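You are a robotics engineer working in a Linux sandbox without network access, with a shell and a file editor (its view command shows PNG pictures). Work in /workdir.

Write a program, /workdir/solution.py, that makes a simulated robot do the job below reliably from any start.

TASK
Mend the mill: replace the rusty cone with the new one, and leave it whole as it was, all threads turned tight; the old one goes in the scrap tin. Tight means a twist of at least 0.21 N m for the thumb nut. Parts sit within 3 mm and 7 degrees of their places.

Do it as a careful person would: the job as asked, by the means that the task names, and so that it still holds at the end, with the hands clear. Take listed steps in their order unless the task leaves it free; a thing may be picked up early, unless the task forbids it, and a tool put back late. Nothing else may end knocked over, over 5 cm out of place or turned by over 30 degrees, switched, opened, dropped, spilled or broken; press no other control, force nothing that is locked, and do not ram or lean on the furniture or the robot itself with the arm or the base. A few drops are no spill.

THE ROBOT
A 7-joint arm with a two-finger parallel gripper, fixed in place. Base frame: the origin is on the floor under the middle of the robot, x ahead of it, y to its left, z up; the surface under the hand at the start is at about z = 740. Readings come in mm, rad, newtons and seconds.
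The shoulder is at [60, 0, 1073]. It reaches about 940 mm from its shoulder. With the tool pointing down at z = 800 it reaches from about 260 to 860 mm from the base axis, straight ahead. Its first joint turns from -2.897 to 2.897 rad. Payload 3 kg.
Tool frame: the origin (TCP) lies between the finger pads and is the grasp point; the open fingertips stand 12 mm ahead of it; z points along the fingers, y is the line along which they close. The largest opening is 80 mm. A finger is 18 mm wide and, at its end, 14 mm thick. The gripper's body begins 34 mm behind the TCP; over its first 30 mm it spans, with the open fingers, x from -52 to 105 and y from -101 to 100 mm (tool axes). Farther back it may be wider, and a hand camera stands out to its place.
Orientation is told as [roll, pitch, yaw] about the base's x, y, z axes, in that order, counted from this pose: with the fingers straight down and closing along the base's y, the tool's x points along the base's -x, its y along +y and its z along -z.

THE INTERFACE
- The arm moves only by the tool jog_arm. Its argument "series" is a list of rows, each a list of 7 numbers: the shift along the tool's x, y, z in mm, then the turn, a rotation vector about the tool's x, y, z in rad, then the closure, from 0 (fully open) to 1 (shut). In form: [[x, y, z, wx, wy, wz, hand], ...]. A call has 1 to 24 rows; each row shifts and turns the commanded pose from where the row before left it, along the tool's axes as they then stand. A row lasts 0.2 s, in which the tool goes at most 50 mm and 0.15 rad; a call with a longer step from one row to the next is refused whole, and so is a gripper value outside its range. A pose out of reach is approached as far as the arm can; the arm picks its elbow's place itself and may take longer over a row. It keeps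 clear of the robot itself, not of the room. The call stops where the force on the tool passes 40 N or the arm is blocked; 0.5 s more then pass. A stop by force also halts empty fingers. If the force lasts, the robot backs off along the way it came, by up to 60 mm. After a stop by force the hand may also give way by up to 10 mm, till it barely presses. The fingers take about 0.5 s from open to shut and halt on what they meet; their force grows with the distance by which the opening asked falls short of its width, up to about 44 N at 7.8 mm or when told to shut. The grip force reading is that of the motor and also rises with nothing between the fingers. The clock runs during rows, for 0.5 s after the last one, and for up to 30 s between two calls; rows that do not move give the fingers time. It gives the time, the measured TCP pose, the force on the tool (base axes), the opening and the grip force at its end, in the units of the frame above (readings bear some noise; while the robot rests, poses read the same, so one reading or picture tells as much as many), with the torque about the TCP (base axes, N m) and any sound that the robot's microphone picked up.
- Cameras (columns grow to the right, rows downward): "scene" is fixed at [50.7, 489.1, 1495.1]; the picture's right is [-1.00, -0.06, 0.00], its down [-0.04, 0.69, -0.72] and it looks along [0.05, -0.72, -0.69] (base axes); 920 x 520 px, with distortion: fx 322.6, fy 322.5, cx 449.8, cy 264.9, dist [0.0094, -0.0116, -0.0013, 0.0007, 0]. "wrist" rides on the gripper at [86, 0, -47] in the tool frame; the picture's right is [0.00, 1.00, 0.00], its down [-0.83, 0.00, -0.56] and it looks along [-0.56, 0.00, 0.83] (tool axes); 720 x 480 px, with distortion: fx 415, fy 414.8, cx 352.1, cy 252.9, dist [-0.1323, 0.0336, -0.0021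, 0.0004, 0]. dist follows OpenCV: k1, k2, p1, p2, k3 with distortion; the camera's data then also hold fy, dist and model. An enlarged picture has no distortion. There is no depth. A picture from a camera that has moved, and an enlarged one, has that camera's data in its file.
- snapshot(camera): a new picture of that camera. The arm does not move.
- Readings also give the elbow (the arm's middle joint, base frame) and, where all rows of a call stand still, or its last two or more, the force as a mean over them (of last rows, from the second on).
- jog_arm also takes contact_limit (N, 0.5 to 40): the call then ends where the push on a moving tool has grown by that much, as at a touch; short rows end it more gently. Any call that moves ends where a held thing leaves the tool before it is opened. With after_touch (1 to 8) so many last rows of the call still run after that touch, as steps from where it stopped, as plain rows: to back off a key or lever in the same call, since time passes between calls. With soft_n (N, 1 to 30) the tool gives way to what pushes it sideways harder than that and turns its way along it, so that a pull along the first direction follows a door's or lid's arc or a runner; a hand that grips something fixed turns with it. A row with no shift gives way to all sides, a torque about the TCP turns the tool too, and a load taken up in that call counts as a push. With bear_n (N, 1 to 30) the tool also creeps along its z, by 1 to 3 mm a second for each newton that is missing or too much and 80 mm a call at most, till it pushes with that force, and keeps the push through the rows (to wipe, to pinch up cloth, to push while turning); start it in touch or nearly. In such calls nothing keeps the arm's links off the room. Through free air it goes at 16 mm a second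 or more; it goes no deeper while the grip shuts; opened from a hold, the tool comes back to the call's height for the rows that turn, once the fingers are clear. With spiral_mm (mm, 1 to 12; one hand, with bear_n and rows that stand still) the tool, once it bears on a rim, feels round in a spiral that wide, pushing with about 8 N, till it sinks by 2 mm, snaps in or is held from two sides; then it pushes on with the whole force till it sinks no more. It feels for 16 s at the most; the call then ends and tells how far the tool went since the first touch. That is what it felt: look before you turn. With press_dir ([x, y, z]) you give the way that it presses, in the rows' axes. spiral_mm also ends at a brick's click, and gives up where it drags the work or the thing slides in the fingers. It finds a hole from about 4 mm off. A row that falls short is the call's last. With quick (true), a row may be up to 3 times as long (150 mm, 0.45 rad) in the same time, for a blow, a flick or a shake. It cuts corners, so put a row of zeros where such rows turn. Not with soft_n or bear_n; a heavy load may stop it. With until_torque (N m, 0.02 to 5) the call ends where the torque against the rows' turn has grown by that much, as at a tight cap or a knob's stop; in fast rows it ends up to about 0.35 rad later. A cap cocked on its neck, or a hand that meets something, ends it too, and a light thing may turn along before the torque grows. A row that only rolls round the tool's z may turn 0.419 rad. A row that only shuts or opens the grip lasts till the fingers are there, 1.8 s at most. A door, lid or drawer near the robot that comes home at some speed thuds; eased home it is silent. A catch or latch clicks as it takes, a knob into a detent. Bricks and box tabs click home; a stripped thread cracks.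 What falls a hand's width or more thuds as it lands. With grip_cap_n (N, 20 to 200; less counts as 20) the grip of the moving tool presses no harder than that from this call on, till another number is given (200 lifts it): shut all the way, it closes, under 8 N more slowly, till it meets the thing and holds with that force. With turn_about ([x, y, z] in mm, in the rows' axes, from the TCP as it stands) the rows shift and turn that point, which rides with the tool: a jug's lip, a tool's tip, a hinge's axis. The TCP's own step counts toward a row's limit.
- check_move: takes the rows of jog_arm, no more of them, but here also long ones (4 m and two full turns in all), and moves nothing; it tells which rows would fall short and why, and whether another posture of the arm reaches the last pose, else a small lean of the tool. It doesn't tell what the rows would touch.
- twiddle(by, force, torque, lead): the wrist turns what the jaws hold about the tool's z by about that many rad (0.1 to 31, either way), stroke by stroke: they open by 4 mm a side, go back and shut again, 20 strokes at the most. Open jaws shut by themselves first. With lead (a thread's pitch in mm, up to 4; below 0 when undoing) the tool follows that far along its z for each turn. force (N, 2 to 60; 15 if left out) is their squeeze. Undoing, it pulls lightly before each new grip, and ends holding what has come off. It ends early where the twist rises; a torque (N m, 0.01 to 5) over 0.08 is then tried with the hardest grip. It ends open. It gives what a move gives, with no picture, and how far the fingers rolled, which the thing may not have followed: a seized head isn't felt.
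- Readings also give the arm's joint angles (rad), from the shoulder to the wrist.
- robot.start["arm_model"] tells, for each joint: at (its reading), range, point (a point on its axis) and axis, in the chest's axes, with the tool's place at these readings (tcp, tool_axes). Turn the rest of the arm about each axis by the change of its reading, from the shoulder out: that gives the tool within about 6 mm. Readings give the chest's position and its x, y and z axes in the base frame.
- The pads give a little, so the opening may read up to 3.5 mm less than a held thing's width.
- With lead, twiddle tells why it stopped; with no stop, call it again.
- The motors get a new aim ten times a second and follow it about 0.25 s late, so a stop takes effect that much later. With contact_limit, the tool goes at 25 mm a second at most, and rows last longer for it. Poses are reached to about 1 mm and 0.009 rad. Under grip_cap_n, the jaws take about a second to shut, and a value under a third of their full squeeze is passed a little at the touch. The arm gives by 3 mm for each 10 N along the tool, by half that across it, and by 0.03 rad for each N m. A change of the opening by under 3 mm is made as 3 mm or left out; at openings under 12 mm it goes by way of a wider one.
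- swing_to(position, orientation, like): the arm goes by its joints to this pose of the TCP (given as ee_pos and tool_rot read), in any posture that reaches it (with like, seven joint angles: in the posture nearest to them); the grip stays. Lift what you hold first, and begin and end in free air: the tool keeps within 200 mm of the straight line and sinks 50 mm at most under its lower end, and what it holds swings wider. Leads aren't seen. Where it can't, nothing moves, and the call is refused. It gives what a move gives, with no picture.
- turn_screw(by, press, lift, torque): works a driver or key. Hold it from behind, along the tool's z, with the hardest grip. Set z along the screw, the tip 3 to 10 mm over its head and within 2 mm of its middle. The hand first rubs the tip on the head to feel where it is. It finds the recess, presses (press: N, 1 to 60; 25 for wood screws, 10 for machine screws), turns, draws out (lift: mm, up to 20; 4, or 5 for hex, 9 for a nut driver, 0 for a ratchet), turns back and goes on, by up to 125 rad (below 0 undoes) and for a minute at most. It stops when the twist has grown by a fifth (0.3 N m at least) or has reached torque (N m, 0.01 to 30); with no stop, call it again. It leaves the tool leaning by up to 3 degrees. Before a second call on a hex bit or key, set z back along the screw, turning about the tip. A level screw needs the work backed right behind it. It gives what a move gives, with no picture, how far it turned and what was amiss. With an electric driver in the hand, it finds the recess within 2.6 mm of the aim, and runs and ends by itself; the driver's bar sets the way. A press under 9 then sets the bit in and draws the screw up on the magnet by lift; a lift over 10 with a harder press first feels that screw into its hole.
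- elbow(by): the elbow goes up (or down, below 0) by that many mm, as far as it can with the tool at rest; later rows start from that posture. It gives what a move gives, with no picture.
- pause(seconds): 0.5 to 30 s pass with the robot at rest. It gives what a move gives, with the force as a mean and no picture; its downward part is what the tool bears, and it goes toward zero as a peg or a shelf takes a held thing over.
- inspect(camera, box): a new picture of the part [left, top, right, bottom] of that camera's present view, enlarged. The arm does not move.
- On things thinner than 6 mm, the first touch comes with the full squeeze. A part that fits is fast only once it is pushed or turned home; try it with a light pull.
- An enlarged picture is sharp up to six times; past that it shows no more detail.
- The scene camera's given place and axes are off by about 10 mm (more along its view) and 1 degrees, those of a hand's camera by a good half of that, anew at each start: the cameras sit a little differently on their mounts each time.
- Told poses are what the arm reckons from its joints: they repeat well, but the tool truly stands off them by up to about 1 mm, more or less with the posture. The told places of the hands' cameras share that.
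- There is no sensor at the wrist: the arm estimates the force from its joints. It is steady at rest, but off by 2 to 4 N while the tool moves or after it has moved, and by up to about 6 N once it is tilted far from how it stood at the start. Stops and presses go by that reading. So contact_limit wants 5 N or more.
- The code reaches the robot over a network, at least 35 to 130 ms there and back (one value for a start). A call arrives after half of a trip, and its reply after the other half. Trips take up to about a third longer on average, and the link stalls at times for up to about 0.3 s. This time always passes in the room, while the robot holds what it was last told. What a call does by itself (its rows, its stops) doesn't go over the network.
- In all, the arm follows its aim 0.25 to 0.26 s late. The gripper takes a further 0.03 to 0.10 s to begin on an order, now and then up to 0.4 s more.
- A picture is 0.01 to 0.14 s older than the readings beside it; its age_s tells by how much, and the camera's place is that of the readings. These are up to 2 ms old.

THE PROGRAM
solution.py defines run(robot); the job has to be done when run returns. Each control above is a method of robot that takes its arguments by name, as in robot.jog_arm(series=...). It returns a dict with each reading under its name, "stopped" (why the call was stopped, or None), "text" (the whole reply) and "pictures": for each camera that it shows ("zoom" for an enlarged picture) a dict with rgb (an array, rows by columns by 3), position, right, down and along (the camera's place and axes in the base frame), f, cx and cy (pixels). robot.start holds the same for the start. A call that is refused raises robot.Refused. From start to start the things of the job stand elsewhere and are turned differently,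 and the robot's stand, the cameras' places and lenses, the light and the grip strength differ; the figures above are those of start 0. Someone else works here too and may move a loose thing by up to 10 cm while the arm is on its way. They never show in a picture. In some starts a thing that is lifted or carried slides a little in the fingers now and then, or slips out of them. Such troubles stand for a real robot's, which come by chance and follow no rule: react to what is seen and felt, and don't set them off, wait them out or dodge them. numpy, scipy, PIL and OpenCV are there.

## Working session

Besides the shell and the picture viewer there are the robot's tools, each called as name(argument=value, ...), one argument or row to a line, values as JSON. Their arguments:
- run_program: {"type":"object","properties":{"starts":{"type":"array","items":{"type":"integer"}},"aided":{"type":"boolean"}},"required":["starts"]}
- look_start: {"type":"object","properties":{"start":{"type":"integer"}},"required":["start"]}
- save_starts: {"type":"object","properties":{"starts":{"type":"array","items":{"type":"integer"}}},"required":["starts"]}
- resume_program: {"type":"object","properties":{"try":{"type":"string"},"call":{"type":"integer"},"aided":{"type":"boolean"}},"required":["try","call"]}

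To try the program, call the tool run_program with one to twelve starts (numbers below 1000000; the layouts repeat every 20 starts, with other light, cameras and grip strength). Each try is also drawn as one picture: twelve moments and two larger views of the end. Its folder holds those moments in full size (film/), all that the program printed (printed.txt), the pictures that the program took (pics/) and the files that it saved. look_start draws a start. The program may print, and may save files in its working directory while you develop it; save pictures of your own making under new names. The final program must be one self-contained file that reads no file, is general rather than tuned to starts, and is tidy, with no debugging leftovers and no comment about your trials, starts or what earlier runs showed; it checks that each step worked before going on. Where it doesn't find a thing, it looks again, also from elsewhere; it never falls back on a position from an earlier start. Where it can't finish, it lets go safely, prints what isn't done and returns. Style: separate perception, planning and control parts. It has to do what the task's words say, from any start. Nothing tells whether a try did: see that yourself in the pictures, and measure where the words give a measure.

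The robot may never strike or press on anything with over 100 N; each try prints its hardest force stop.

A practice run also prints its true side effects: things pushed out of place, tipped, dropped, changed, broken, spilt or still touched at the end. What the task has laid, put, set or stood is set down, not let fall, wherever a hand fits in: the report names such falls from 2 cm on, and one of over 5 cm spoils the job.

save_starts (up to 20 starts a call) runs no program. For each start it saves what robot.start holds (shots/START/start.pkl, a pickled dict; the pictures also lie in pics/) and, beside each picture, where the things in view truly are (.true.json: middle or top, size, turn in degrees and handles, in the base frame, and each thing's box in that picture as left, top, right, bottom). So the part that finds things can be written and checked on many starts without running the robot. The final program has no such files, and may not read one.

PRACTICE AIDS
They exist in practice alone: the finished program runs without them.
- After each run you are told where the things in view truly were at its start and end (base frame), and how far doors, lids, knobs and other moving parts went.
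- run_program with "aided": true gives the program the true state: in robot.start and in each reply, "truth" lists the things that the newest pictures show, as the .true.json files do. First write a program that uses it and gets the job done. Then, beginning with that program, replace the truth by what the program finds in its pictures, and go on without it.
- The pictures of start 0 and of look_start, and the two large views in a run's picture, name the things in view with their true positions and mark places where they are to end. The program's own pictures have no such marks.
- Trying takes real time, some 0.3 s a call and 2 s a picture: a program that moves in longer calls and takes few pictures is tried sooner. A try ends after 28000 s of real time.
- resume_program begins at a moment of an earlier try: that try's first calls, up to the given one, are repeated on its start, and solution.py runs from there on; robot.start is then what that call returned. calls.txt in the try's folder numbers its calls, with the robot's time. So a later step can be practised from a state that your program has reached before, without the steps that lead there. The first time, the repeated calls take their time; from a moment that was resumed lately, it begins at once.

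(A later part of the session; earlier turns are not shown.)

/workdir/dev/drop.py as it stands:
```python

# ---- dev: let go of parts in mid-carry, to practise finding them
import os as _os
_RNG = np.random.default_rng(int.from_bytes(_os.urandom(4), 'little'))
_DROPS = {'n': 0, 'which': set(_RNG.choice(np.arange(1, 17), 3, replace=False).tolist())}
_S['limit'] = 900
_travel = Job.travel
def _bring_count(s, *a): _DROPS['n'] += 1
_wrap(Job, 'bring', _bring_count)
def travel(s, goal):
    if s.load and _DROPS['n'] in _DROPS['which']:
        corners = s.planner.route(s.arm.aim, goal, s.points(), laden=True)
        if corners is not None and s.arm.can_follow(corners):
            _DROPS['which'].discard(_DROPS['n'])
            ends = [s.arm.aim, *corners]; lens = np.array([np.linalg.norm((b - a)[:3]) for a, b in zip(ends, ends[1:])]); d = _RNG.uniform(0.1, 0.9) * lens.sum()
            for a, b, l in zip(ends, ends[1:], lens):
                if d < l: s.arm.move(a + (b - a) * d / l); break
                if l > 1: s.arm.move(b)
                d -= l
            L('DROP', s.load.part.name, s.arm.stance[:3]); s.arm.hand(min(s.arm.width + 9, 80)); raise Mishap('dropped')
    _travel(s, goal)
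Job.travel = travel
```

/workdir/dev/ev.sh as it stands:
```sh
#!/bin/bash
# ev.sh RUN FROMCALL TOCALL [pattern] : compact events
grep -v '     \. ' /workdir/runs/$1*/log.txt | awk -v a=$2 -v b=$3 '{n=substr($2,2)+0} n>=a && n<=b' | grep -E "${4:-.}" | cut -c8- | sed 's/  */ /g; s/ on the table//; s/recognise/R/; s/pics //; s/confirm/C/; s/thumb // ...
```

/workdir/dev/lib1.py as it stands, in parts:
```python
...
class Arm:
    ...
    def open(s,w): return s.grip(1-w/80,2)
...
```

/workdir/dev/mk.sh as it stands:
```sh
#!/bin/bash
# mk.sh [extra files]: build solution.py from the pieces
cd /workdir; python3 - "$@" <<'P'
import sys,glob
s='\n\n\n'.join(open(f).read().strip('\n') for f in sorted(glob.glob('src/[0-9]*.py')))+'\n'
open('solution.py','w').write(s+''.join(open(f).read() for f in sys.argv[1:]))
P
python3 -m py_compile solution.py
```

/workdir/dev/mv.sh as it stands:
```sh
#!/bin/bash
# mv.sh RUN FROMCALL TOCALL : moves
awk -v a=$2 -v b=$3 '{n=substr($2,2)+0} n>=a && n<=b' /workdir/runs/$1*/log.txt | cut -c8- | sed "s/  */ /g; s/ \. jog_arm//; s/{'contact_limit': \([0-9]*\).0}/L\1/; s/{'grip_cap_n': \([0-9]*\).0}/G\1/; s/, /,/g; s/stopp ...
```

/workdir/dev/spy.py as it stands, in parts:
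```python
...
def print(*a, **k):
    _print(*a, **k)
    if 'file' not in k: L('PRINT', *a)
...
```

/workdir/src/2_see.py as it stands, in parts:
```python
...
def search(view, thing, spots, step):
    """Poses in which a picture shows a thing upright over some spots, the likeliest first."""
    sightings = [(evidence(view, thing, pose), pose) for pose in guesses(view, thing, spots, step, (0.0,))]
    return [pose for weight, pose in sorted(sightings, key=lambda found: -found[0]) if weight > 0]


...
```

```bash
cd /workdir; cp solution.py dev/sol_040_spy.py; cp -r src dev/src_040; dev/mk.sh dev/spy.py dev/drop.py
```

```text
(no output)
```

run_program(
  starts=[13,14,15,16,17,18,19,20,22,27],
  aided=true,
)

```text
start 13: the program ran to its end; ended at 1591 s after 614 calls; force stops 0; side effects: puzzle flap2 was pushed out of place; picture: runs/041_start13/film.png
truly, at the start (base frame, mm): cone middle [713.0, -62.0, 752.0], turned 127.0 degrees; mill housing middle [660.0, 75.0, 814.0], turned -90.0 degrees; seed hopper middle [660.0, 75.0, 852.0], turned -90.0 degrees; hopper lid middle [660.0, 75.0, 886.0], turned -90.0 degrees; mill crank middle [660.0, 44.0, 915.0], turned -90.0 degrees; thumb nut middle [660.0, 75.0, 919.0], turned -90.0 degrees; scrap tin top [714.0, 337.0, 744.0], turned -117.0 degrees; swivel cover middle [425.0, 235.0, 752.0], turned -92.0 degrees
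truly, at the end (base frame, mm): 
Mishap: dropped.
Mishap: dropped.
Mishap: the fingers missed the grinding ring.
Mishap: the fingers missed the grinding ring.
Mishap: the fingers missed the grinding ring.
Mishap: the fingers missed the grinding ring.
Mishap: the fingers missed the grinding ring.
Mishap: the fingers missed the grinding ring.
Mishap: the fingers missed the grinding ring.
Mishap: the fingers missed the grinding ring.
Mishap: the fingers missed the grinding ring.
Mishap: the fingers missed the grinding ring.
Mishap: the fingers missed the grinding ring.
Mishap: the fingers missed the grinding ring.
Mishap: the fingers missed the grinding ring.
Stopped: the grinding ring is not seated. Not done: the grinding ring is not seated; the housing is not seated; the feed worm is not seated; the hopper is not seated; the lid is not seated; the crank is not seated; the thumb nut is not seated; the thumb nut is not tight.

start 14: the program ran to its end; ended at 1616 s after 651 calls; force stops 0; side effects: none; picture: runs/041_start14/film.png
truly, at the start (base frame, mm): cone middle [780.0, -23.0, 752.0], turned 140.0 degrees; mill housing middle [660.0, 75.0, 814.0], turned -90.0 degrees; seed hopper middle [660.0, 75.0, 852.0], turned -90.0 degrees; hopper lid middle [660.0, 75.0, 886.0], turned -90.0 degrees; mill crank middle [660.0, 44.0, 915.0], turned -90.0 degrees; thumb nut middle [660.0, 75.0, 919.0], turned -90.0 degrees; scrap tin top [726.0, 257.0, 744.0], turned -114.0 degrees; swivel cover middle [425.0, 235.0, 752.0], turned -92.0 degrees
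truly, at the end (base frame, mm): cone middle [659.0, 75.0, 805.0], turned -126.0 degrees; grinding ring middle [651.0, 74.0, 905.0], turned 111.0 degrees; mill housing middle [519.0, -165.0, 766.0], turned -120.0 degrees; feed worm middle [496.0, -39.0, 767.0], turned 0.0 degrees; seed hopper middle [479.0, 115.0, 768.0], turned -90.0 degrees; hopper lid middle [538.0, 357.0, 752.0], turned -59.0 degrees; mill crank middle [639.0, -183.0, 757.0], turned -92.0 degrees; thumb nut middle [578.0, 254.0, 749.0], turned 130.0 degrees; rusty cone middle [726.0, 257.0, 756.0], turned -102.0 degrees; red slider middle [605.0, -65.0, 753.0], turned -100.0 degrees; poppy mill middle [654.0, 75.0, 832.0], turned -90.0 degrees; pin cap middle [570.0, -303.0, 748.0], turned -90.0 degrees; pin cap middle [640.0, -303.0, 748.0], turned -90.0 degrees; swivel cover middle [425.0, 235.0, 752.0], turned -92.0 degrees; pin cap middle [710.0, -303.0, 748.0], turned -90.0 degrees; swivel cover middle [571.0, -370.0, 752.0], turned -90.0 degrees
Mishap: the arm was stopped in row 3: the held thing left the tool; the commanded pose is now the measured one.
Mishap: dropped.
Mishap: the arm was stopped in row 5: the held thing left the tool; the commanded pose is now the measured one.
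Stopped: the grinding ring was not found. Not done: the grinding ring is not seated; the housing is not seated; the feed worm is not seated; the hopper is not seated; the lid is not seated; the crank is not seated; the thumb nut is not seated; the thumb nut is not tight.

start 15: the program ran to its end; ended at 1561 s after 655 calls; force stops 0; side effects: poppymill worn cone was dropped, not set down; picture: runs/041_start15/film.png
truly, at the start (base frame, mm): cone middle [773.0, -89.0, 752.0], turned -91.0 degrees; mill housing middle [710.0, 75.0, 814.0], turned -90.0 degrees; seed hopper middle [710.0, 75.0, 852.0], turned -90.0 degrees; hopper lid middle [710.0, 75.0, 886.0], turned -90.0 degrees; mill crank middle [710.0, 44.0, 915.0], turned -90.0 degrees; thumb nut middle [710.0, 75.0, 919.0], turned -90.0 degrees; scrap tin top [790.0, 342.0, 744.0], turned -62.0 degrees; swivel cover middle [475.0, 235.0, 752.0], turned -92.0 degrees
truly, at the end (base frame, mm): mill housing middle [707.0, 73.0, 814.0], turned -90.0 degrees; seed hopper middle [707.0, 74.0, 852.0], turned -90.0 degrees; hopper lid middle [707.0, 75.0, 886.0], turned -90.0 degrees; mill crank middle [707.0, 44.0, 915.0], turned -90.0 degrees; thumb nut middle [707.0, 74.0, 919.0], turned -136.0 degrees; rusty cone middle [811.0, 316.0, 760.0], turned 130.0 degrees; scrap tin top [791.0, 340.0, 744.0], turned -61.0 degrees; poppy mill middle [702.0, 74.0, 832.0], turned -90.0 degrees; mill leaflet middle [943.0, 19.0, 873.0], turned -94.0 degrees; red slider middle [655.0, -65.0, 753.0], turned -100.0 degrees; scrap tin middle [791.0, 340.0, 751.0], turned -61.0 degrees; swivel cover middle [475.0, 235.0, 752.0], turned -92.0 degrees
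Mishap: the arm was stopped in row 3: the held thing left the tool; the commanded pose is now the measured one.
Mishap: dropped.
Mishap: dropped.
Mishap: dropped.
Mishap: the arm was stopped in row 8: the held thing left the tool; the commanded pose is now the measured one.
The mill is mended and the rusty cone is in the scrap tin.

start 16: the program ran to its end; ended at 1431 s after 597 calls; force stops 0; side effects: none; picture: runs/041_start16/film.png
truly, at the start (base frame, mm): cone middle [741.0, 174.0, 752.0], turned 7.0 degrees; mill housing middle [660.0, 325.0, 814.0], turned -90.0 degrees; seed hopper middle [660.0, 325.0, 852.0], turned -90.0 degrees; hopper lid middle [660.0, 325.0, 886.0], turned -90.0 degrees; mill crank middle [660.0, 294.0, 915.0], turned -90.0 degrees; thumb nut middle [660.0, 325.0, 919.0], turned -90.0 degrees; scrap tin top [642.0, 535.0, 744.0], turned -121.0 degrees
truly, at the end (base frame, mm): mill housing middle [659.0, 326.0, 814.0], turned -90.0 degrees; seed hopper middle [659.0, 326.0, 852.0], turned -5.0 degrees; hopper lid middle [659.0, 325.0, 886.0], turned -28.0 degrees; mill crank middle [659.0, 294.0, 915.0], turned -91.0 degrees; thumb nut middle [659.0, 325.0, 919.0], turned 165.0 degrees; rusty cone middle [642.0, 536.0, 756.0], turned -30.0 degrees; scrap tin top [642.0, 535.0, 744.0], turned -121.0 degrees; poppy mill middle [654.0, 325.0, 832.0], turned -90.0 degrees; mill leaflet middle [913.0, 270.0, 873.0], turned -93.0 degrees; red slider middle [605.0, 185.0, 753.0], turned -100.0 degrees; scrap tin middle [642.0, 535.0, 751.0], turned -121.0 degrees; swivel cover middle [425.0, 485.0, 752.0], turned -92.0 degrees
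Mishap: dropped.
Mishap: dropped.
Mishap: the arm was stopped in row 4: the held thing left the tool; the commanded pose is now the measured one.
Mishap: dropped.
The mill is mended and the rusty cone is in the scrap tin.

start 17: the program ran to its end; ended at 1522 s after 626 calls; force stops 0; side effects: none; picture: runs/041_start17/film.png
truly, at the start (base frame, mm): cone middle [770.0, 57.0, 752.0], turned 43.0 degrees; mill housing middle [660.0, 175.0, 814.0], turned -90.0 degrees; seed hopper middle [660.0, 175.0, 852.0], turned -90.0 degrees; hopper lid middle [660.0, 175.0, 886.0], turned -90.0 degrees; mill crank middle [660.0, 144.0, 915.0], turned -90.0 degrees; thumb nut middle [660.0, 175.0, 919.0], turned -90.0 degrees; scrap tin top [632.0, 452.0, 744.0], turned -120.0 degrees; swivel cover middle [425.0, 335.0, 752.0], turned -92.0 degrees
truly, at the end (base frame, mm): mill housing middle [660.0, 175.0, 814.0], turned -91.0 degrees; seed hopper middle [660.0, 175.0, 852.0], turned 144.0 degrees; hopper lid middle [660.0, 175.0, 886.0], turned -88.0 degrees; mill crank middle [660.0, 144.0, 915.0], turned -91.0 degrees; thumb nut middle [660.0, 175.0, 919.0], turned -44.0 degrees; rusty cone middle [633.0, 452.0, 756.0], turned -75.0 degrees; scrap tin top [632.0, 452.0, 744.0], turned -120.0 degrees; poppy mill middle [655.0, 175.0, 832.0], turned -90.0 degrees; mill leaflet middle [933.0, 187.0, 873.0], turned -89.0 degrees; red slider middle [605.0, 35.0, 753.0], turned -100.0 degrees; scrap tin middle [632.0, 452.0, 751.0], turned -120.0 degrees; swivel cover middle [425.0, 335.0, 752.0], turned -92.0 degrees
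Mishap: dropped.
Mishap: dropped.
Mishap: the arm has no way there.
Mishap: dropped.
The mill is mended and the rusty cone is in the scrap tin.

start 18: the program ran to its end; ended at 1633 s after 668 calls; force stops 0; side effects: none; picture: runs/041_start18/film.png
truly, at the start (base frame, mm): cone middle [676.0, 59.0, 752.0], turned -137.0 degrees; mill housing middle [660.0, 175.0, 814.0], turned -90.0 degrees; seed hopper middle [660.0, 175.0, 852.0], turned -90.0 degrees; hopper lid middle [660.0, 175.0, 886.0], turned -90.0 degrees; mill crank middle [660.0, 144.0, 915.0], turned -90.0 degrees; thumb nut middle [660.0, 175.0, 919.0], turned -90.0 degrees; scrap tin top [630.0, 442.0, 744.0], turned -95.0 degrees; swivel cover middle [425.0, 335.0, 752.0], turned -92.0 degrees
truly, at the end (base frame, mm): mill housing middle [660.0, 176.0, 814.0], turned -99.0 degrees; seed hopper middle [660.0, 176.0, 852.0], turned -90.0 degrees; hopper lid middle [660.0, 176.0, 886.0], turned -90.0 degrees; mill crank middle [660.0, 145.0, 915.0], turned -90.0 degrees; thumb nut middle [660.0, 175.0, 919.0], turned 43.0 degrees; rusty cone middle [629.0, 442.0, 756.0], turned -45.0 degrees; scrap tin top [630.0, 442.0, 744.0], turned -95.0 degrees; poppy mill middle [655.0, 175.0, 832.0], turned -90.0 degrees; mill leaflet middle [875.0, 57.0, 873.0], turned -91.0 degrees; red slider middle [605.0, 35.0, 753.0], turned -100.0 degrees; scrap tin middle [630.0, 442.0, 751.0], turned -95.0 degrees; swivel cover middle [425.0, 335.0, 752.0], turned -92.0 degrees
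Mishap: dropped.
Mishap: dropped.
Mishap: dropped.
Mishap: the arm has no way there.
The mill is mended and the rusty cone is in the scrap tin.

start 19: the program ran to its end; ended at 1494 s after 647 calls; force stops 0; side effects: none; picture: runs/041_start19/film.png
truly, at the start (base frame, mm): cone middle [669.0, -94.0, 752.0], turned 179.0 degrees; mill housing middle [660.0, 75.0, 814.0], turned -90.0 degrees; seed hopper middle [660.0, 75.0, 852.0], turned -90.0 degrees; hopper lid middle [660.0, 75.0, 886.0], turned -90.0 degrees; mill crank middle [660.0, 44.0, 915.0], turned -90.0 degrees; thumb nut middle [660.0, 75.0, 919.0], turned -90.0 degrees; scrap tin top [838.0, 270.0, 744.0], turned -83.0 degrees
truly, at the end (base frame, mm): mill housing middle [660.0, 75.0, 814.0], turned -90.0 degrees; seed hopper middle [659.0, 75.0, 852.0], turned -90.0 degrees; hopper lid middle [659.0, 75.0, 886.0], turned -106.0 degrees; mill crank middle [659.0, 44.0, 915.0], turned -91.0 degrees; thumb nut middle [659.0, 75.0, 919.0], turned 19.0 degrees; rusty cone middle [839.0, 272.0, 756.0], turned -61.0 degrees; scrap tin top [838.0, 270.0, 744.0], turned -83.0 degrees; poppy mill middle [654.0, 75.0, 832.0], turned -90.0 degrees; mill leaflet middle [887.0, -34.0, 873.0], turned -96.0 degrees; red slider middle [605.0, -65.0, 753.0], turned -100.0 degrees; scrap tin middle [838.0, 270.0, 751.0], turned -83.0 degrees; swivel cover middle [425.0, 235.0, 752.0], turned -92.0 degrees
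Mishap: dropped.
Mishap: dropped.
Mishap: dropped.
The mill is mended and the rusty cone is in the scrap tin.

start 20: the program ran to its end; ended at 1591 s after 663 calls; force stops 0; side effects: none; picture: runs/041_start20/film.png
truly, at the start (base frame, mm): cone middle [734.0, 110.0, 752.0], turned 167.0 degrees; mill housing middle [660.0, 225.0, 814.0], turned -90.0 degrees; seed hopper middle [660.0, 225.0, 852.0], turned -90.0 degrees; hopper lid middle [660.0, 225.0, 886.0], turned -90.0 degrees; mill crank middle [660.0, 194.0, 915.0], turned -90.0 degrees; thumb nut middle [660.0, 225.0, 919.0], turned -90.0 degrees; scrap tin top [727.0, 442.0, 744.0], turned -88.0 degrees; swivel cover middle [425.0, 385.0, 752.0], turned -92.0 degrees
truly, at the end (base frame, mm): mill housing middle [660.0, 226.0, 814.0], turned -65.0 degrees; seed hopper middle [660.0, 226.0, 852.0], turned -26.0 degrees; hopper lid middle [660.0, 226.0, 886.0], turned -89.0 degrees; mill crank middle [660.0, 195.0, 915.0], turned -91.0 degrees; thumb nut middle [660.0, 225.0, 919.0], turned -133.0 degrees; rusty cone middle [728.0, 444.0, 756.0], turned -31.0 degrees; scrap tin top [727.0, 442.0, 744.0], turned -88.0 degrees; poppy mill middle [655.0, 225.0, 832.0], turned -90.0 degrees; red slider middle [605.0, 85.0, 753.0], turned -100.0 degrees; mill leaflet middle [916.0, 90.0, 873.0], turned -97.0 degrees; scrap tin middle [727.0, 442.0, 751.0], turned -88.0 degrees; swivel cover middle [425.0, 385.0, 752.0], turned -92.0 degrees
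Mishap: dropped.
Mishap: dropped.
Mishap: dropped.
The mill is mended and the rusty cone is in the scrap tin.

start 22: the program ran to its end; ended at 758 s after 304 calls; force stops 0; side effects: poppymill housing on the floor; picture: runs/041_start22/film.png
truly, at the start (base frame, mm): cone middle [592.0, 115.0, 752.0], turned 105.0 degrees; mill housing middle [660.0, 325.0, 814.0], turned -90.0 degrees; seed hopper middle [660.0, 325.0, 852.0], turned -90.0 degrees; hopper lid middle [660.0, 325.0, 886.0], turned -90.0 degrees; mill crank middle [660.0, 294.0, 915.0], turned -90.0 degrees; thumb nut middle [660.0, 325.0, 919.0], turned -90.0 degrees; scrap tin top [663.0, 483.0, 744.0], turned -100.0 degrees
truly, at the end (base frame, mm): cone middle [592.0, 115.0, 752.0], turned 105.0 degrees; grinding ring middle [660.0, 325.0, 806.0], turned -90.0 degrees; feed worm middle [440.0, 387.0, 767.0], turned -90.0 degrees; seed hopper middle [460.0, 145.0, 768.0], turned -90.0 degrees; hopper lid middle [719.0, 45.0, 752.0], turned -100.0 degrees; mill crank middle [481.0, 285.0, 757.0], turned -90.0 degrees; thumb nut middle [520.0, 425.0, 749.0], turned 30.0 degrees; rusty cone middle [660.0, 325.0, 805.0], turned -90.0 degrees; scrap tin top [663.0, 483.0, 744.0], turned -100.0 degrees; red slider middle [605.0, 185.0, 753.0], turned -100.0 degrees; pin cap middle [640.0, -53.0, 748.0], turned -90.0 degrees; pin cap middle [570.0, -53.0, 748.0], turned -90.0 degrees; pin cap middle [710.0, -53.0, 748.0], turned -90.0 degrees; poppy mill middle [655.0, 325.0, 832.0], turned -90.0 degrees; swivel cover middle [571.0, -120.0, 752.0], turned -90.0 degrees; mill leaflet middle [877.0, 255.0, 873.0], turned -97.0 degrees
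Mishap: the arm was stopped in row 11: the held thing left the tool; the commanded pose is now the measured one.
Stopped: the housing was not found. Not done: the rusty cone is not in the tin; the new cone is not seated; the housing is not seated; the feed worm is not seated; the hopper is not seated; the lid is not seated; the crank is not seated; the thumb nut is not seated; the thumb nut is not tight.

start 27: the program ran to its end; ended at 1226 s after 576 calls; force stops 0; side effects: poppymill nut on the floor; picture: runs/041_start27/film.png
truly, at the start (base frame, mm): cone middle [752.0, -90.0, 752.0], turned 110.0 degrees; mill housing middle [710.0, 125.0, 814.0], turned -90.0 degrees; seed hopper middle [710.0, 125.0, 852.0], turned -90.0 degrees; hopper lid middle [710.0, 125.0, 886.0], turned -90.0 degrees; mill crank middle [710.0, 94.0, 915.0], turned -90.0 degrees; thumb nut middle [710.0, 125.0, 919.0], turned -90.0 degrees; scrap tin top [769.0, 294.0, 744.0], turned -91.0 degrees; swivel cover middle [475.0, 285.0, 752.0], turned -92.0 degrees; poppy mill middle [705.0, 125.0, 832.0], turned -90.0 degrees; red slider middle [655.0, -15.0, 753.0], turned -100.0 degrees
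truly, at the end (base frame, mm): mill housing middle [710.0, 125.0, 814.0], turned -102.0 degrees; seed hopper middle [710.0, 126.0, 852.0], turned -90.0 degrees; hopper lid middle [710.0, 125.0, 886.0], turned -93.0 degrees; mill crank middle [709.0, 93.0, 912.0], turned -91.0 degrees; rusty cone middle [771.0, 295.0, 756.0], turned -45.0 degrees; scrap tin top [769.0, 294.0, 744.0], turned -91.0 degrees; red slider middle [655.0, -15.0, 753.0], turned -100.0 degrees; pin cap middle [760.0, -253.0, 748.0], turned -90.0 degrees; pin cap middle [690.0, -253.0, 748.0], turned -90.0 degrees; pin cap middle [620.0, -253.0, 748.0], turned -90.0 degrees; mill leaflet middle [981.0, 57.0, 873.0], turned -90.0 degrees; poppy mill middle [705.0, 125.0, 832.0], turned -90.0 degrees; swivel cover middle [829.0, -320.0, 752.0], turned -90.0 degrees; swivel cover middle [621.0, -320.0, 752.0], turned -90.0 degrees; green slider middle [840.0, -395.0, 753.0], turned -90.0 degrees; blue slider middle [680.0, -395.0, 753.0], turned -90.0 degrees
Mishap: dropped.
Mishap: dropped.
Mishap: the arm was stopped in row 6: the held thing left the tool; the commanded pose is now the measured one.
Mishap: dropped.
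Stopped: the thumb nut was not found. Not done: the thumb nut is not seated; the thumb nut is not tight.
```

```bash
cd /workdir; grep -n 'DROP' runs/041_*/log.txt | cut -c10-120; echo; W=170 dev/ev.sh 041_start22 135 200; W=170 dev/mv.sh 041_start22 142 160; W=200 dev/ev.sh 041_start13 290 400 | head -40
```

```text
start13/log.txt:218: 582.4 #223 DROP new cone [665.8  -4.3 949.5]
start13/log.txt:280: 721.9 #294 DROP grinding ring [502.9  52.1 922.2]
start14/log.txt:284: 800.5 #313 DROP rusty cone [660.3 114.1 950.2]
start15/log.txt:196: 561.7 #212 DROP grinding ring [607.5 240.9 968.9]
start15/log.txt:225: 621.7 #242 DROP rusty cone [713.8 215.8 951.3]
start15/log.txt:452:1032.2 #480 DROP crank [595.4  69.2 946.3]
start16/log.txt:59: 321.1 #70 DROP crank [467.1 335.3 857.7]
start16/log.txt:86: 377.1 #98 DROP lid [684.4  59.2 956.1]
start16/log.txt:439: 997.8 #453 DROP thumb nut [538.9 398.4 924.3]
start17/log.txt:171: 506.8 #177 DROP grinding ring [400.5 176.9 966.3]
start17/log.txt:335: 790.8 #341 DROP hopper [594.6 137.7 918.8]
start17/log.txt:486:1148.4 #506 DROP thumb nut [610.4 214.5 984.2]
start18/log.txt:121: 431.0 #129 DROP feed worm [516.4 237.7 978. ]
start18/log.txt:223: 605.1 #229 DROP new cone [675.   90.4 874.1]
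start18/log.txt:326: 831.1 #338 DROP housing [560.2 238.1 990.5]
start19/log.txt:34: 265.4 #47 DROP thumb nut [635.9 155.8 953.3]
start19/log.txt:147: 486.4 #176 DROP lid [683.    9.6 954.4]
start19/log.txt:279: 788.6 #320 DROP grinding ring [479.5 333.5 884.9]
start20/log.txt:100: 369.6 #109 DROP hopper [500.3 145.9 971.4]
start20/log.txt:286: 686.0 #290 DROP housing [529.5 114.2 916.2]
start20/log.txt:485:1110.6 #521 DROP crank [671.  123.7 945.5]
start27/log.txt:101: 381.9 #110 DROP hopper [549.9  63.3 937.2]
start27/log.txt:151: 474.8 #160 DROP housing [561.8 -39.2 986.2]
start27/log.txt:436: 999.7 #446 DROP thumb nut [679.2 213.9 949.8]

#139 C feed worm True pic 19 [439. 386.8 739.5] sup 0.79 err [-1. -0.2 0. ] tilt 0/0
#139 == bring housing
#139 == take housing False
#142 C mill True pic 20 [659.5 325.1 739.5] sup 0.80 90.1 
#142 grasp housing mill [659.5 325.1 840.5] [120.1 42. 0. ] 56
#150 == set_down
#152 PRINT the arm was stopped in row 11: the held thing left the tool; the commanded pose is now the measured one.
#152 == free_hand
#155 == take housing True
#155 == find housing
#167 R housing False 21 4 true [106.0, -261.0, 26.0] 180 -155.0
#170 changes housing pic 25 ref 3 [] true [106.0, -261.0, 26.0]
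#173 changes housing pic 26 ref 9 [] true [106.0, -261.0, 26.0]
#177 changes housing pic 27 ref 1 [] true [106.0, -261.0, 26.0]
#180 changes housing pic 28 ref 7 [(493, 97, 765)] true [106.0, -261.0, 26.0]
#193 R housing False 29 4 true [106.0, -261.0, 26.0] 180 -155.0
#196 changes housing pic 33 ref 8 [(518, 106, 765), (519, 147, 765)] true [106.0, -261.0, 26.0]
#142 confirm mill True pic 20 [659.5 325.1 739.5] sup 0.80 90.1 
#142 grasp housing mill [659.5 325.1 840.5] [120.1 42. 0. ] 56
#143 2 G200 [618.0,396.0,945.2] [-0.002,0.726,2.092] F [0.9,0.0,-0.2] w 56.3 g 0.1 q3 0.2 elb 1266
#145 5 [657.9,325.9,900.4] [-0.002,0.726,2.092] F [-0.1,-1.3,-0.9] w 56.3 g 0.1 q3 0.2 elb 1264
#146 12 L9 [658.1,326.3,849.1] [-0.002,0.726,2.092] F [1.5,-1.6,1.8] w 56.3 g 0.1 q3 0.2 elb 1240
#147 4 L9 [658.0,326.3,842.4] [0.005,0.738,2.096] F [0.4,-1.2,0.8] w 56.3 g 0.0 q3 0.2 elb 1235
#148 2 G30 [658.0,326.3,842.4] [0.005,0.738,2.096] F [0.9,-1.1,0.6] w 37.1 g 26.6 q3 0.2 elb 1235
#149 24 L14 [659.5,326.3,960.4] [0.005,0.738,2.096] F [1.7,-2.5,-2.0] w 37.1 g 26.4 q3 0.2 elb 1285
#150 7 L14 [659.1,326.0,989.0] [0.005,0.738,2.096] F [1.4,-2.6,-1.9] w 37.1 g 26.4 q3 0.2 elb 1293
#150 == set_down on the table
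#152 11 [378.9,245.3,989.3] [0.004,0.743,2.096] F [0.5,-1.2,0.1] w 21.4 g 0.0 row 11: the held thing left the tool; the commanded pose is now the measured one thud,thud q
#152 PRINT Mishap: the arm was row 11: the held thing left the tool; the commanded pose is now the measured one.
#152 == free_hand
#153 . pause 0 {'seconds': 1.5} [378.7,245.2,989.3] [0.005,0.743,2.094] F [1.2,-1.3,0.0] w 0.0 g 34.1 thud q3 0.3 elb 1397
#154 2 G200 [378.7,245.2,989.3] [0.005,0.743,2.094] F [1.1,-1.2,-0.1] w 14.1 g 0.0 q3 0.3 elb 1397
#155 6 L14 [378.8,245.0,1014.1] [0.004,0.743,2.094] F [0.0,-1.2,-0.9] w 14.1 g 0.0 q3 0.3 elb 1398
#155 == take housing on the table True
#155 == find housing
#157 23 [445.5,194.0,872.0] [-0.003,0.733,-0.653] F [-1.0,-1.7,2.2] w 14.1 g 0.0 q3 0.0 elb 1356
#160 7 [411.5,241.9,893.1] [0.004,0.363,-0.044] F [0.2,-2.7,1.2] w 14.1 g 0.0 q3 0.1 elb 1379
#291 == seat
#294 DROP grinding ring [502.9 52.1 922.2]
#295 PRINT dropped.
#295 == free_hand
#297 == take grinding ring seated True
#297 == find grinding ring
#309 R grinding ring False 40 4 true [503.0, 52.0, 904.0] 0 -80.0
#322 R grinding ring False 44 4 true [503.0, 52.0, 904.0] 0 -80.0
#325 changes grinding ring pic 48 ref 9 [(416, 250, 752), (502, 151, 752), (715, 294, 752)] true [503.0, 52.0, 904.0]
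#338 R grinding ring True 49 4 true [503.0, 52.0, 904.0] 0 -80.0 sup [60. 45. 35. 42.] w 149 [433.2 233.7 791.6] err [-69.8 181.7 -112.3] tilt 0/151 yaw -80.0/-57 OLD
#338 taking cost grinding ring False 6.4
#338 grasp grinding ring any [433.2 233.7 791.7] [39. 8. 0.] 72
#344 PRINT the fingers missed the grinding ring.
#344 == free_hand
#347 == take grinding ring seated True
#347 == find grinding ring
#359 R grinding ring True 53 4 true [503.0, 52.0, 904.0] 0 -80.0 sup [65. 41. 41. 55.] w 132 [434.5 232.7 794.5] err [-68.5 180.8 -109.5] tilt 0/151 yaw -80.0/-63 OLD
#359 taking cost grinding ring False 6.9
#359 grasp grinding ring any [434.5 232.8 794.5] [212.3 -30. 0. ] 72
#365 PRINT the fingers missed the grinding ring.
#365 == free_hand
#368 == take grinding ring seated True
#368 == find grinding ring
#381 R grinding ring True 57 4 true [503.0, 52.0, 904.0] 0 -80.0 sup [75. 46. 53. 50.] w 151 [432.1 235.8 777.2] err [-70.9 183.8 -126.7] tilt 0/165 yaw -80.0/1 OLD
#381 taking cost grinding ring False 5.5
#381 grasp grinding ring any [432.1 235.8 777.3] [106.7 58. 0. ] 72
#388 PRINT the fingers missed the grinding ring.
#388 == free_hand
#391 == take grinding ring seated True
#391 == find grinding ring
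```

```bash
cd /workdir; cat dev/pv.py; python3 dev/pv.py 041_start13 48 49 50 51 52 57
```

```text
import sys,glob,cv2,numpy as np
# pv.py RUN n n n : tile wrist pictures (numbers as in log 'pic n')
d=glob.glob('/workdir/runs/'+sys.argv[1]+'*')[0]; fs=sorted(glob.glob(d+'/pics/*wrist.png'),key=lambda f:int(f.split('/')[-1].split('_')[0]))
off=1 if fs and fs[0].split('/')[-1].startswith('000') else 0
ims=[]
for a in sys.argv[2:]:
    im=cv2.imread(fs[int(a)-1+off]); cv2.putText(im,a,(5,25),0,0.9,(0,255,0),2); ims.append(cv2.resize(im,(540,360),interpolation=cv2.INTER_AREA) if len(sys.argv)>6 else im)
c=3 if len(ims)>4 else 2
while len(ims)%c: ims.append(ims[0]*0)
cv2.imwrite('/workdir/v/a.png',np.vstack([np.hstack(ims[i:i+c]) for i in range(0,len(ims),c)]))
```

View /workdir/v/a.png

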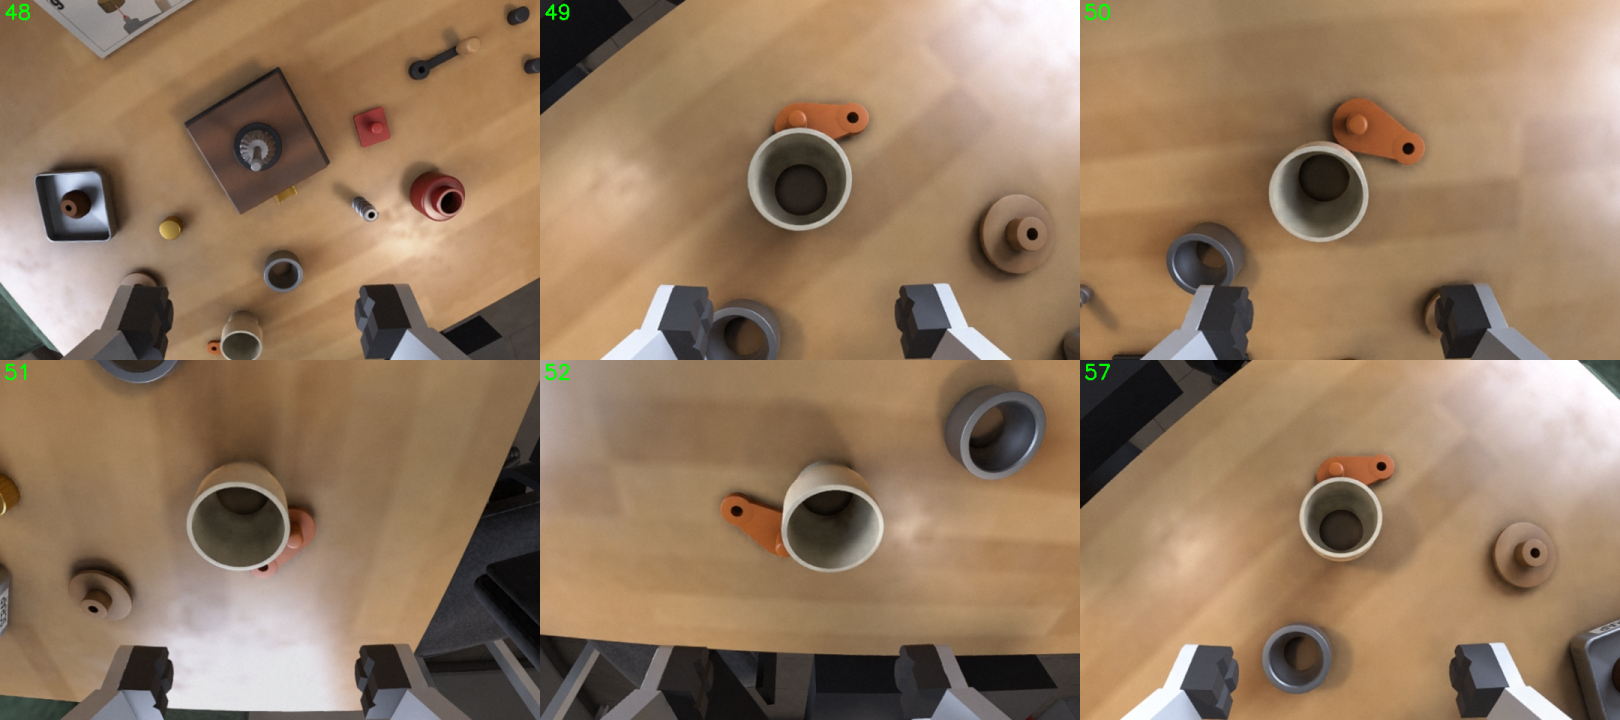

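```bash
cd /workdir; W=170 dev/ev.sh 041_start14 385 470 | head -24; grep -n 'left the tool' runs/041_start14/log.txt | cut -c1-60
```

```text
#391 R new cone True 57 4 true [701.0, -85.0, 752.0] 0 95.0 sup [47. 57. 63. 61.] w 297 [700.2 -85.9 751.8] err [-0.8 -0.9 -0.3] tilt 0/0
#391 == take new cone seated False
#395 C new cone True pic 61 [700.4 -85.3 739.7] sup 0.47 err [-0.6 -0.3 -0.3] tilt 0/0
#395 grasp new cone mill [700.4 -85.3 755.7] [-89.8 42. 0. ] 58
#402 == seat
#405 C mill True pic 62 [658.6 74.4 739.7] sup 0.71 90.0 
#413 lower new cone 1.4
#418 C mill True pic 63 [658.5 74.4 739.7] sup 0.70 90.0 
#418 == bring grinding ring seated
#418 == take grinding ring seated False
#422 C grinding ring True pic 64 [378.8 11.3 739.7] sup 0.93 err [-0.2 -0.7 -0.3] tilt 0/0
#422 grasp grinding ring mill [378.8 11.3 772.2] [75. 42. 0.] 72
#429 == seat
#432 C mill True pic 65 [658.6 74.4 739.7] sup 0.67 89.9 
#434 PRINT the arm was stopped in row 5: the held thing left the tool; the commanded pose is now the measured one.
#434 == free_hand
#437 == take grinding ring seated True
#440 C mill True pic 66 [658.8 74.2 739.7] sup 0.63 89.9 
#440 C grinding ring False pic 66 [658.8 74.2 792.7] sup 0.18 seated err [7.8 0.2 -99.3] tilt 68/0
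#440 == find grinding ring
#453 R grinding ring False 67 4 true [651.0, 74.0, 905.0] 68 114.0
#456 changes grinding ring pic 71 ref 9 [(600, 119, 800), (724, 215, 752)] true [651.0, 74.0, 905.0]
#469 R grinding ring False 72 4 true [651.0, 74.0, 905.0] 68 114.0
121: 423.6 #130      . jog_arm 7  [594.5, 37.4, 978.5] [0.01
122: 423.6 #130 PRINT Mishap: the arm was stopped in row 3: 
393:1065.2 #434      . jog_arm 5  [658.0, 77.7, 968.7] [-0.0
394:1065.2 #434 PRINT Mishap: the arm was stopped in row 5: 
```

```bash
cd /workdir; python3 dev/pv.py 041_start14 66 67 68 69 70 71; W=170 dev/ev.sh 041_start27 440 460 | head; W=170 dev/ev.sh 041_start15 238 275
```

```text
#444 == seat
#446 DROP nut [679.2 213.9 949.8]
#447 PRINT dropped.
#447 == free_hand
#449 == take nut seated True
#449 == find nut
#240 == set_down in the tin
#242 DROP rusty cone [713.8 215.8 951.3]
#243 PRINT dropped.
#243 == free_hand
#245 == take rusty cone in the tin True
#245 == find rusty cone
#260 R rusty cone False 36 4 true [811.0, 316.0, 760.0] 119 130.0
#263 changes rusty cone pic 40 ref 7 [(814, 327, 751), (714, 24, 799), (615, 185, 751)] true [811.0, 316.0, 760.0]
```

View /workdir/v/a.png

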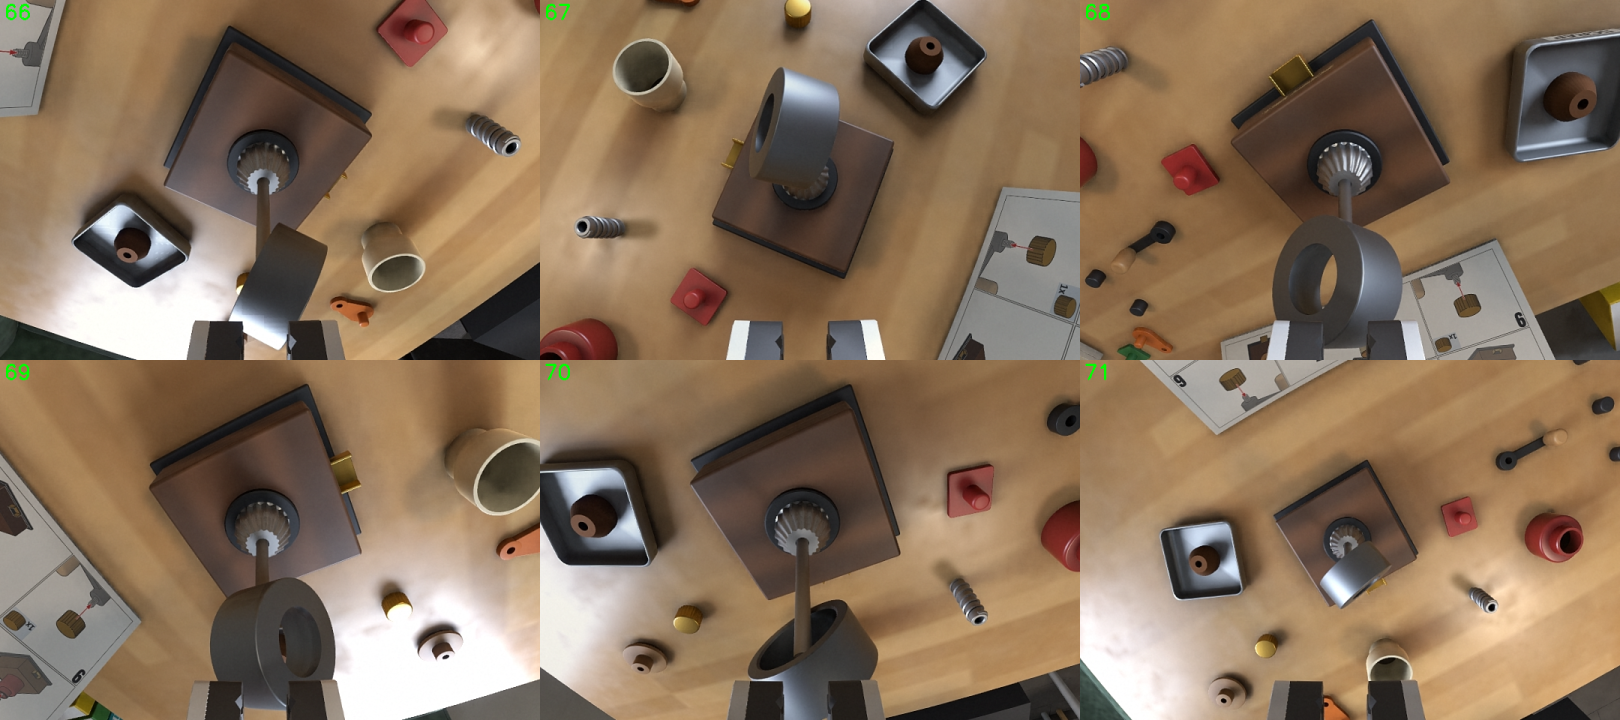

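```bash
cd /workdir; cat > dev/falls.py <<'E'
import re,glob,sys,numpy as np
rows=[]
for f in sorted(sum((glob.glob('/workdir/runs/%s_*/log.txt'%r) for r in sys.argv[1:]),[])):
    L=open(f).read().split('\n'); part=None
    for i,l in enumerate(L):
        m=re.search(r'  grasp (.*) (mill|any) ',l)
        if m: part=m.group(1)
        real='. jog_arm' in l and 'held thing left' in l
        if not(real or ' DROP ' in l): continue
        p=np.array([float(v) for v in re.findall(r'-?\d+\.?\d*',re.search(r'\[([^\]]*)\]',l.split('}')[-1]).group(1))])
        end=None
        for k in L[i+1:]:
            if '  grasp ' in k and not end is None: break
            m=re.search(r'recognise %s \w+ .*true \[([^\]]*)\]'%part,k)
            if m and 'OLD' not in k: end=np.array(eval(m.group(1)))
            m=re.search(r'recognise %s True .* w \d+ \[([^\]]*)\]'%part,k) or re.search(r'confirm %s True pic \d+ \[([^\]]*)\]'%part,k)
            if m: end=np.array([float(v) for v in m.group(1).split()]); break
        rows.append((p[2]-740,'real' if real else 'test',f.split('/')[-2],part,p,end))
for h,k,f,part,p,e in sorted(rows,key=lambda r:r[0]):
    print('%3.0f %s %s %-13s'%(h,k,f.replace('start',''),part),p[:2].round(), 'lost' if e is None else '%4.0f z%.0f'%(np.hypot(*(e-p)[:2]),e[2]))
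E
python3 dev/falls.py 034 038 039 040 041
```

```text
 25 real 034_26 crank         [473. 394.]   34 z751
 40 real 039_29 crank         [433. 522.]   46 z753
 46 real 040_45 lid           [679. -56.]    1 z752
 48 real 039_22 new cone      [610. 165.]   37 z757
 51 real 041_15 crank         [581.  17.]   36 z751
 53 real 034_32 feed worm     [550. -27.]    8 z750
 59 real 040_42 grinding ring [341. 386.]    3 z752
 61 real 038_32 lid           [530. 184.]    2 z752
 79 real 034_23 thumb nut     [580. 306.]   58 z749
 80 real 039_31 housing       [382. 242.]    2 z766
 80 real 040_45 housing       [401. 224.]    6 z766
102 real 040_43 grinding ring [661. 123.]    2 z794
107 real 039_22 thumb nut     [520. 425.]   14 z748
115 real 038_32 grinding ring [709. 127.]    2 z792
118 test 041_16 crank         [467. 335.]   18 z757
118 real 038_32 new cone      [827. 128.]    0 z752
119 real 039_32 grinding ring [710. 123.]    2 z793
122 real 040_46 rusty cone    [658. 327.]    2 z793
122 real 034_32 new cone      [591. 310.]   29 z752
125 real 040_46 housing       [427. 330.]   86 z767
130 real 034_30 new cone      [ 669. -165.]    5 z752
134 test 041_18 new cone      [675.  90.]    7 z752
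136 real 039_31 lid           [547. 274.]   29 z752
139 real 041_16 hopper        [498. 226.]    4 z768
145 test 041_19 grinding ring [480. 334.]    0 z753
154 real 034_32 feed worm     [606.  43.]   81 z750
164 real 039_32 new cone      [827. 128.]    3 z752
168 real 034_23 feed worm     [661. 124.]    3 z816
168 real 040_42 rusty cone    [658. 326.]    2 z792
169 real 039_31 housing       [660. 222.]    2 z787
174 real 039_36 feed worm     [402. 383.]   43 z750
176 test 041_20 housing       [530. 114.]  140 z766
177 real 039_31 housing       [662. 222.]    2 z787
179 test 041_17 hopper        [595. 138.]   80 z769
182 test 041_13 grinding ring [503.  52.]  195 z792
184 test 041_16 thumb nut     [539. 398.]    5 z749
187 real 039_22 new cone      [646. 181.]    9 z755
197 test 041_27 hopper        [550.  63.]    1 z767
201 real 041_27 lid           [550. 186.]    3 z751
206 test 041_20 crank         [671. 124.]   20 z757
206 real 034_26 lid           [688. 225.]   20 z752
206 test 041_15 crank         [595.  69.]   24 z751
210 test 041_13 new cone      [666.  -4.]  151 z752
210 test 041_27 thumb nut     [679. 214.]  600 z9
210 test 041_14 rusty cone    [660. 114.]   12 z800
210 real 040_45 thumb nut     [561. 404.]   98 z749
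211 test 041_15 rusty cone    [714. 216.]  140 z760
213 real 040_43 crank         [704.  93.]  115 z758
213 test 041_19 thumb nut     [636. 156.]   84 z748
214 test 041_19 lid           [683.  10.]   85 z762
216 real 039_36 feed worm     [522. 346.]   64 z751
216 test 041_16 lid           [684.  59.]    8 z752
218 real 038_39 grinding ring [545. 152.]   99 z753
218 real 038_30 lid           [719. -32.]   26 z752
219 real 038_26 lid           [682.  64.]    6 z752
226 test 041_17 grinding ring [400. 177.]    1 z752
229 real 041_14 grinding ring [658.  78.]    8 z905
229 test 041_15 grinding ring [608. 241.]    0 z752
229 real 039_29 grinding ring [659. 228.]    3 z796
231 test 041_20 hopper        [500. 146.]    0 z768
238 test 041_18 feed worm     [516. 238.]    1 z767
238 real 041_14 feed worm     [594.  37.]   66 z750
240 real 041_15 feed worm     [658.  48.]   59 z844
240 real 038_22 feed worm     [600. 340.]   61 z845
244 test 041_17 thumb nut     [610. 214.]    0 z796
246 test 041_27 housing       [562. -39.]    1 z765
249 real 041_22 housing       [379. 245.]  575 z26
250 test 041_18 housing       [560. 238.]   41 z766
```

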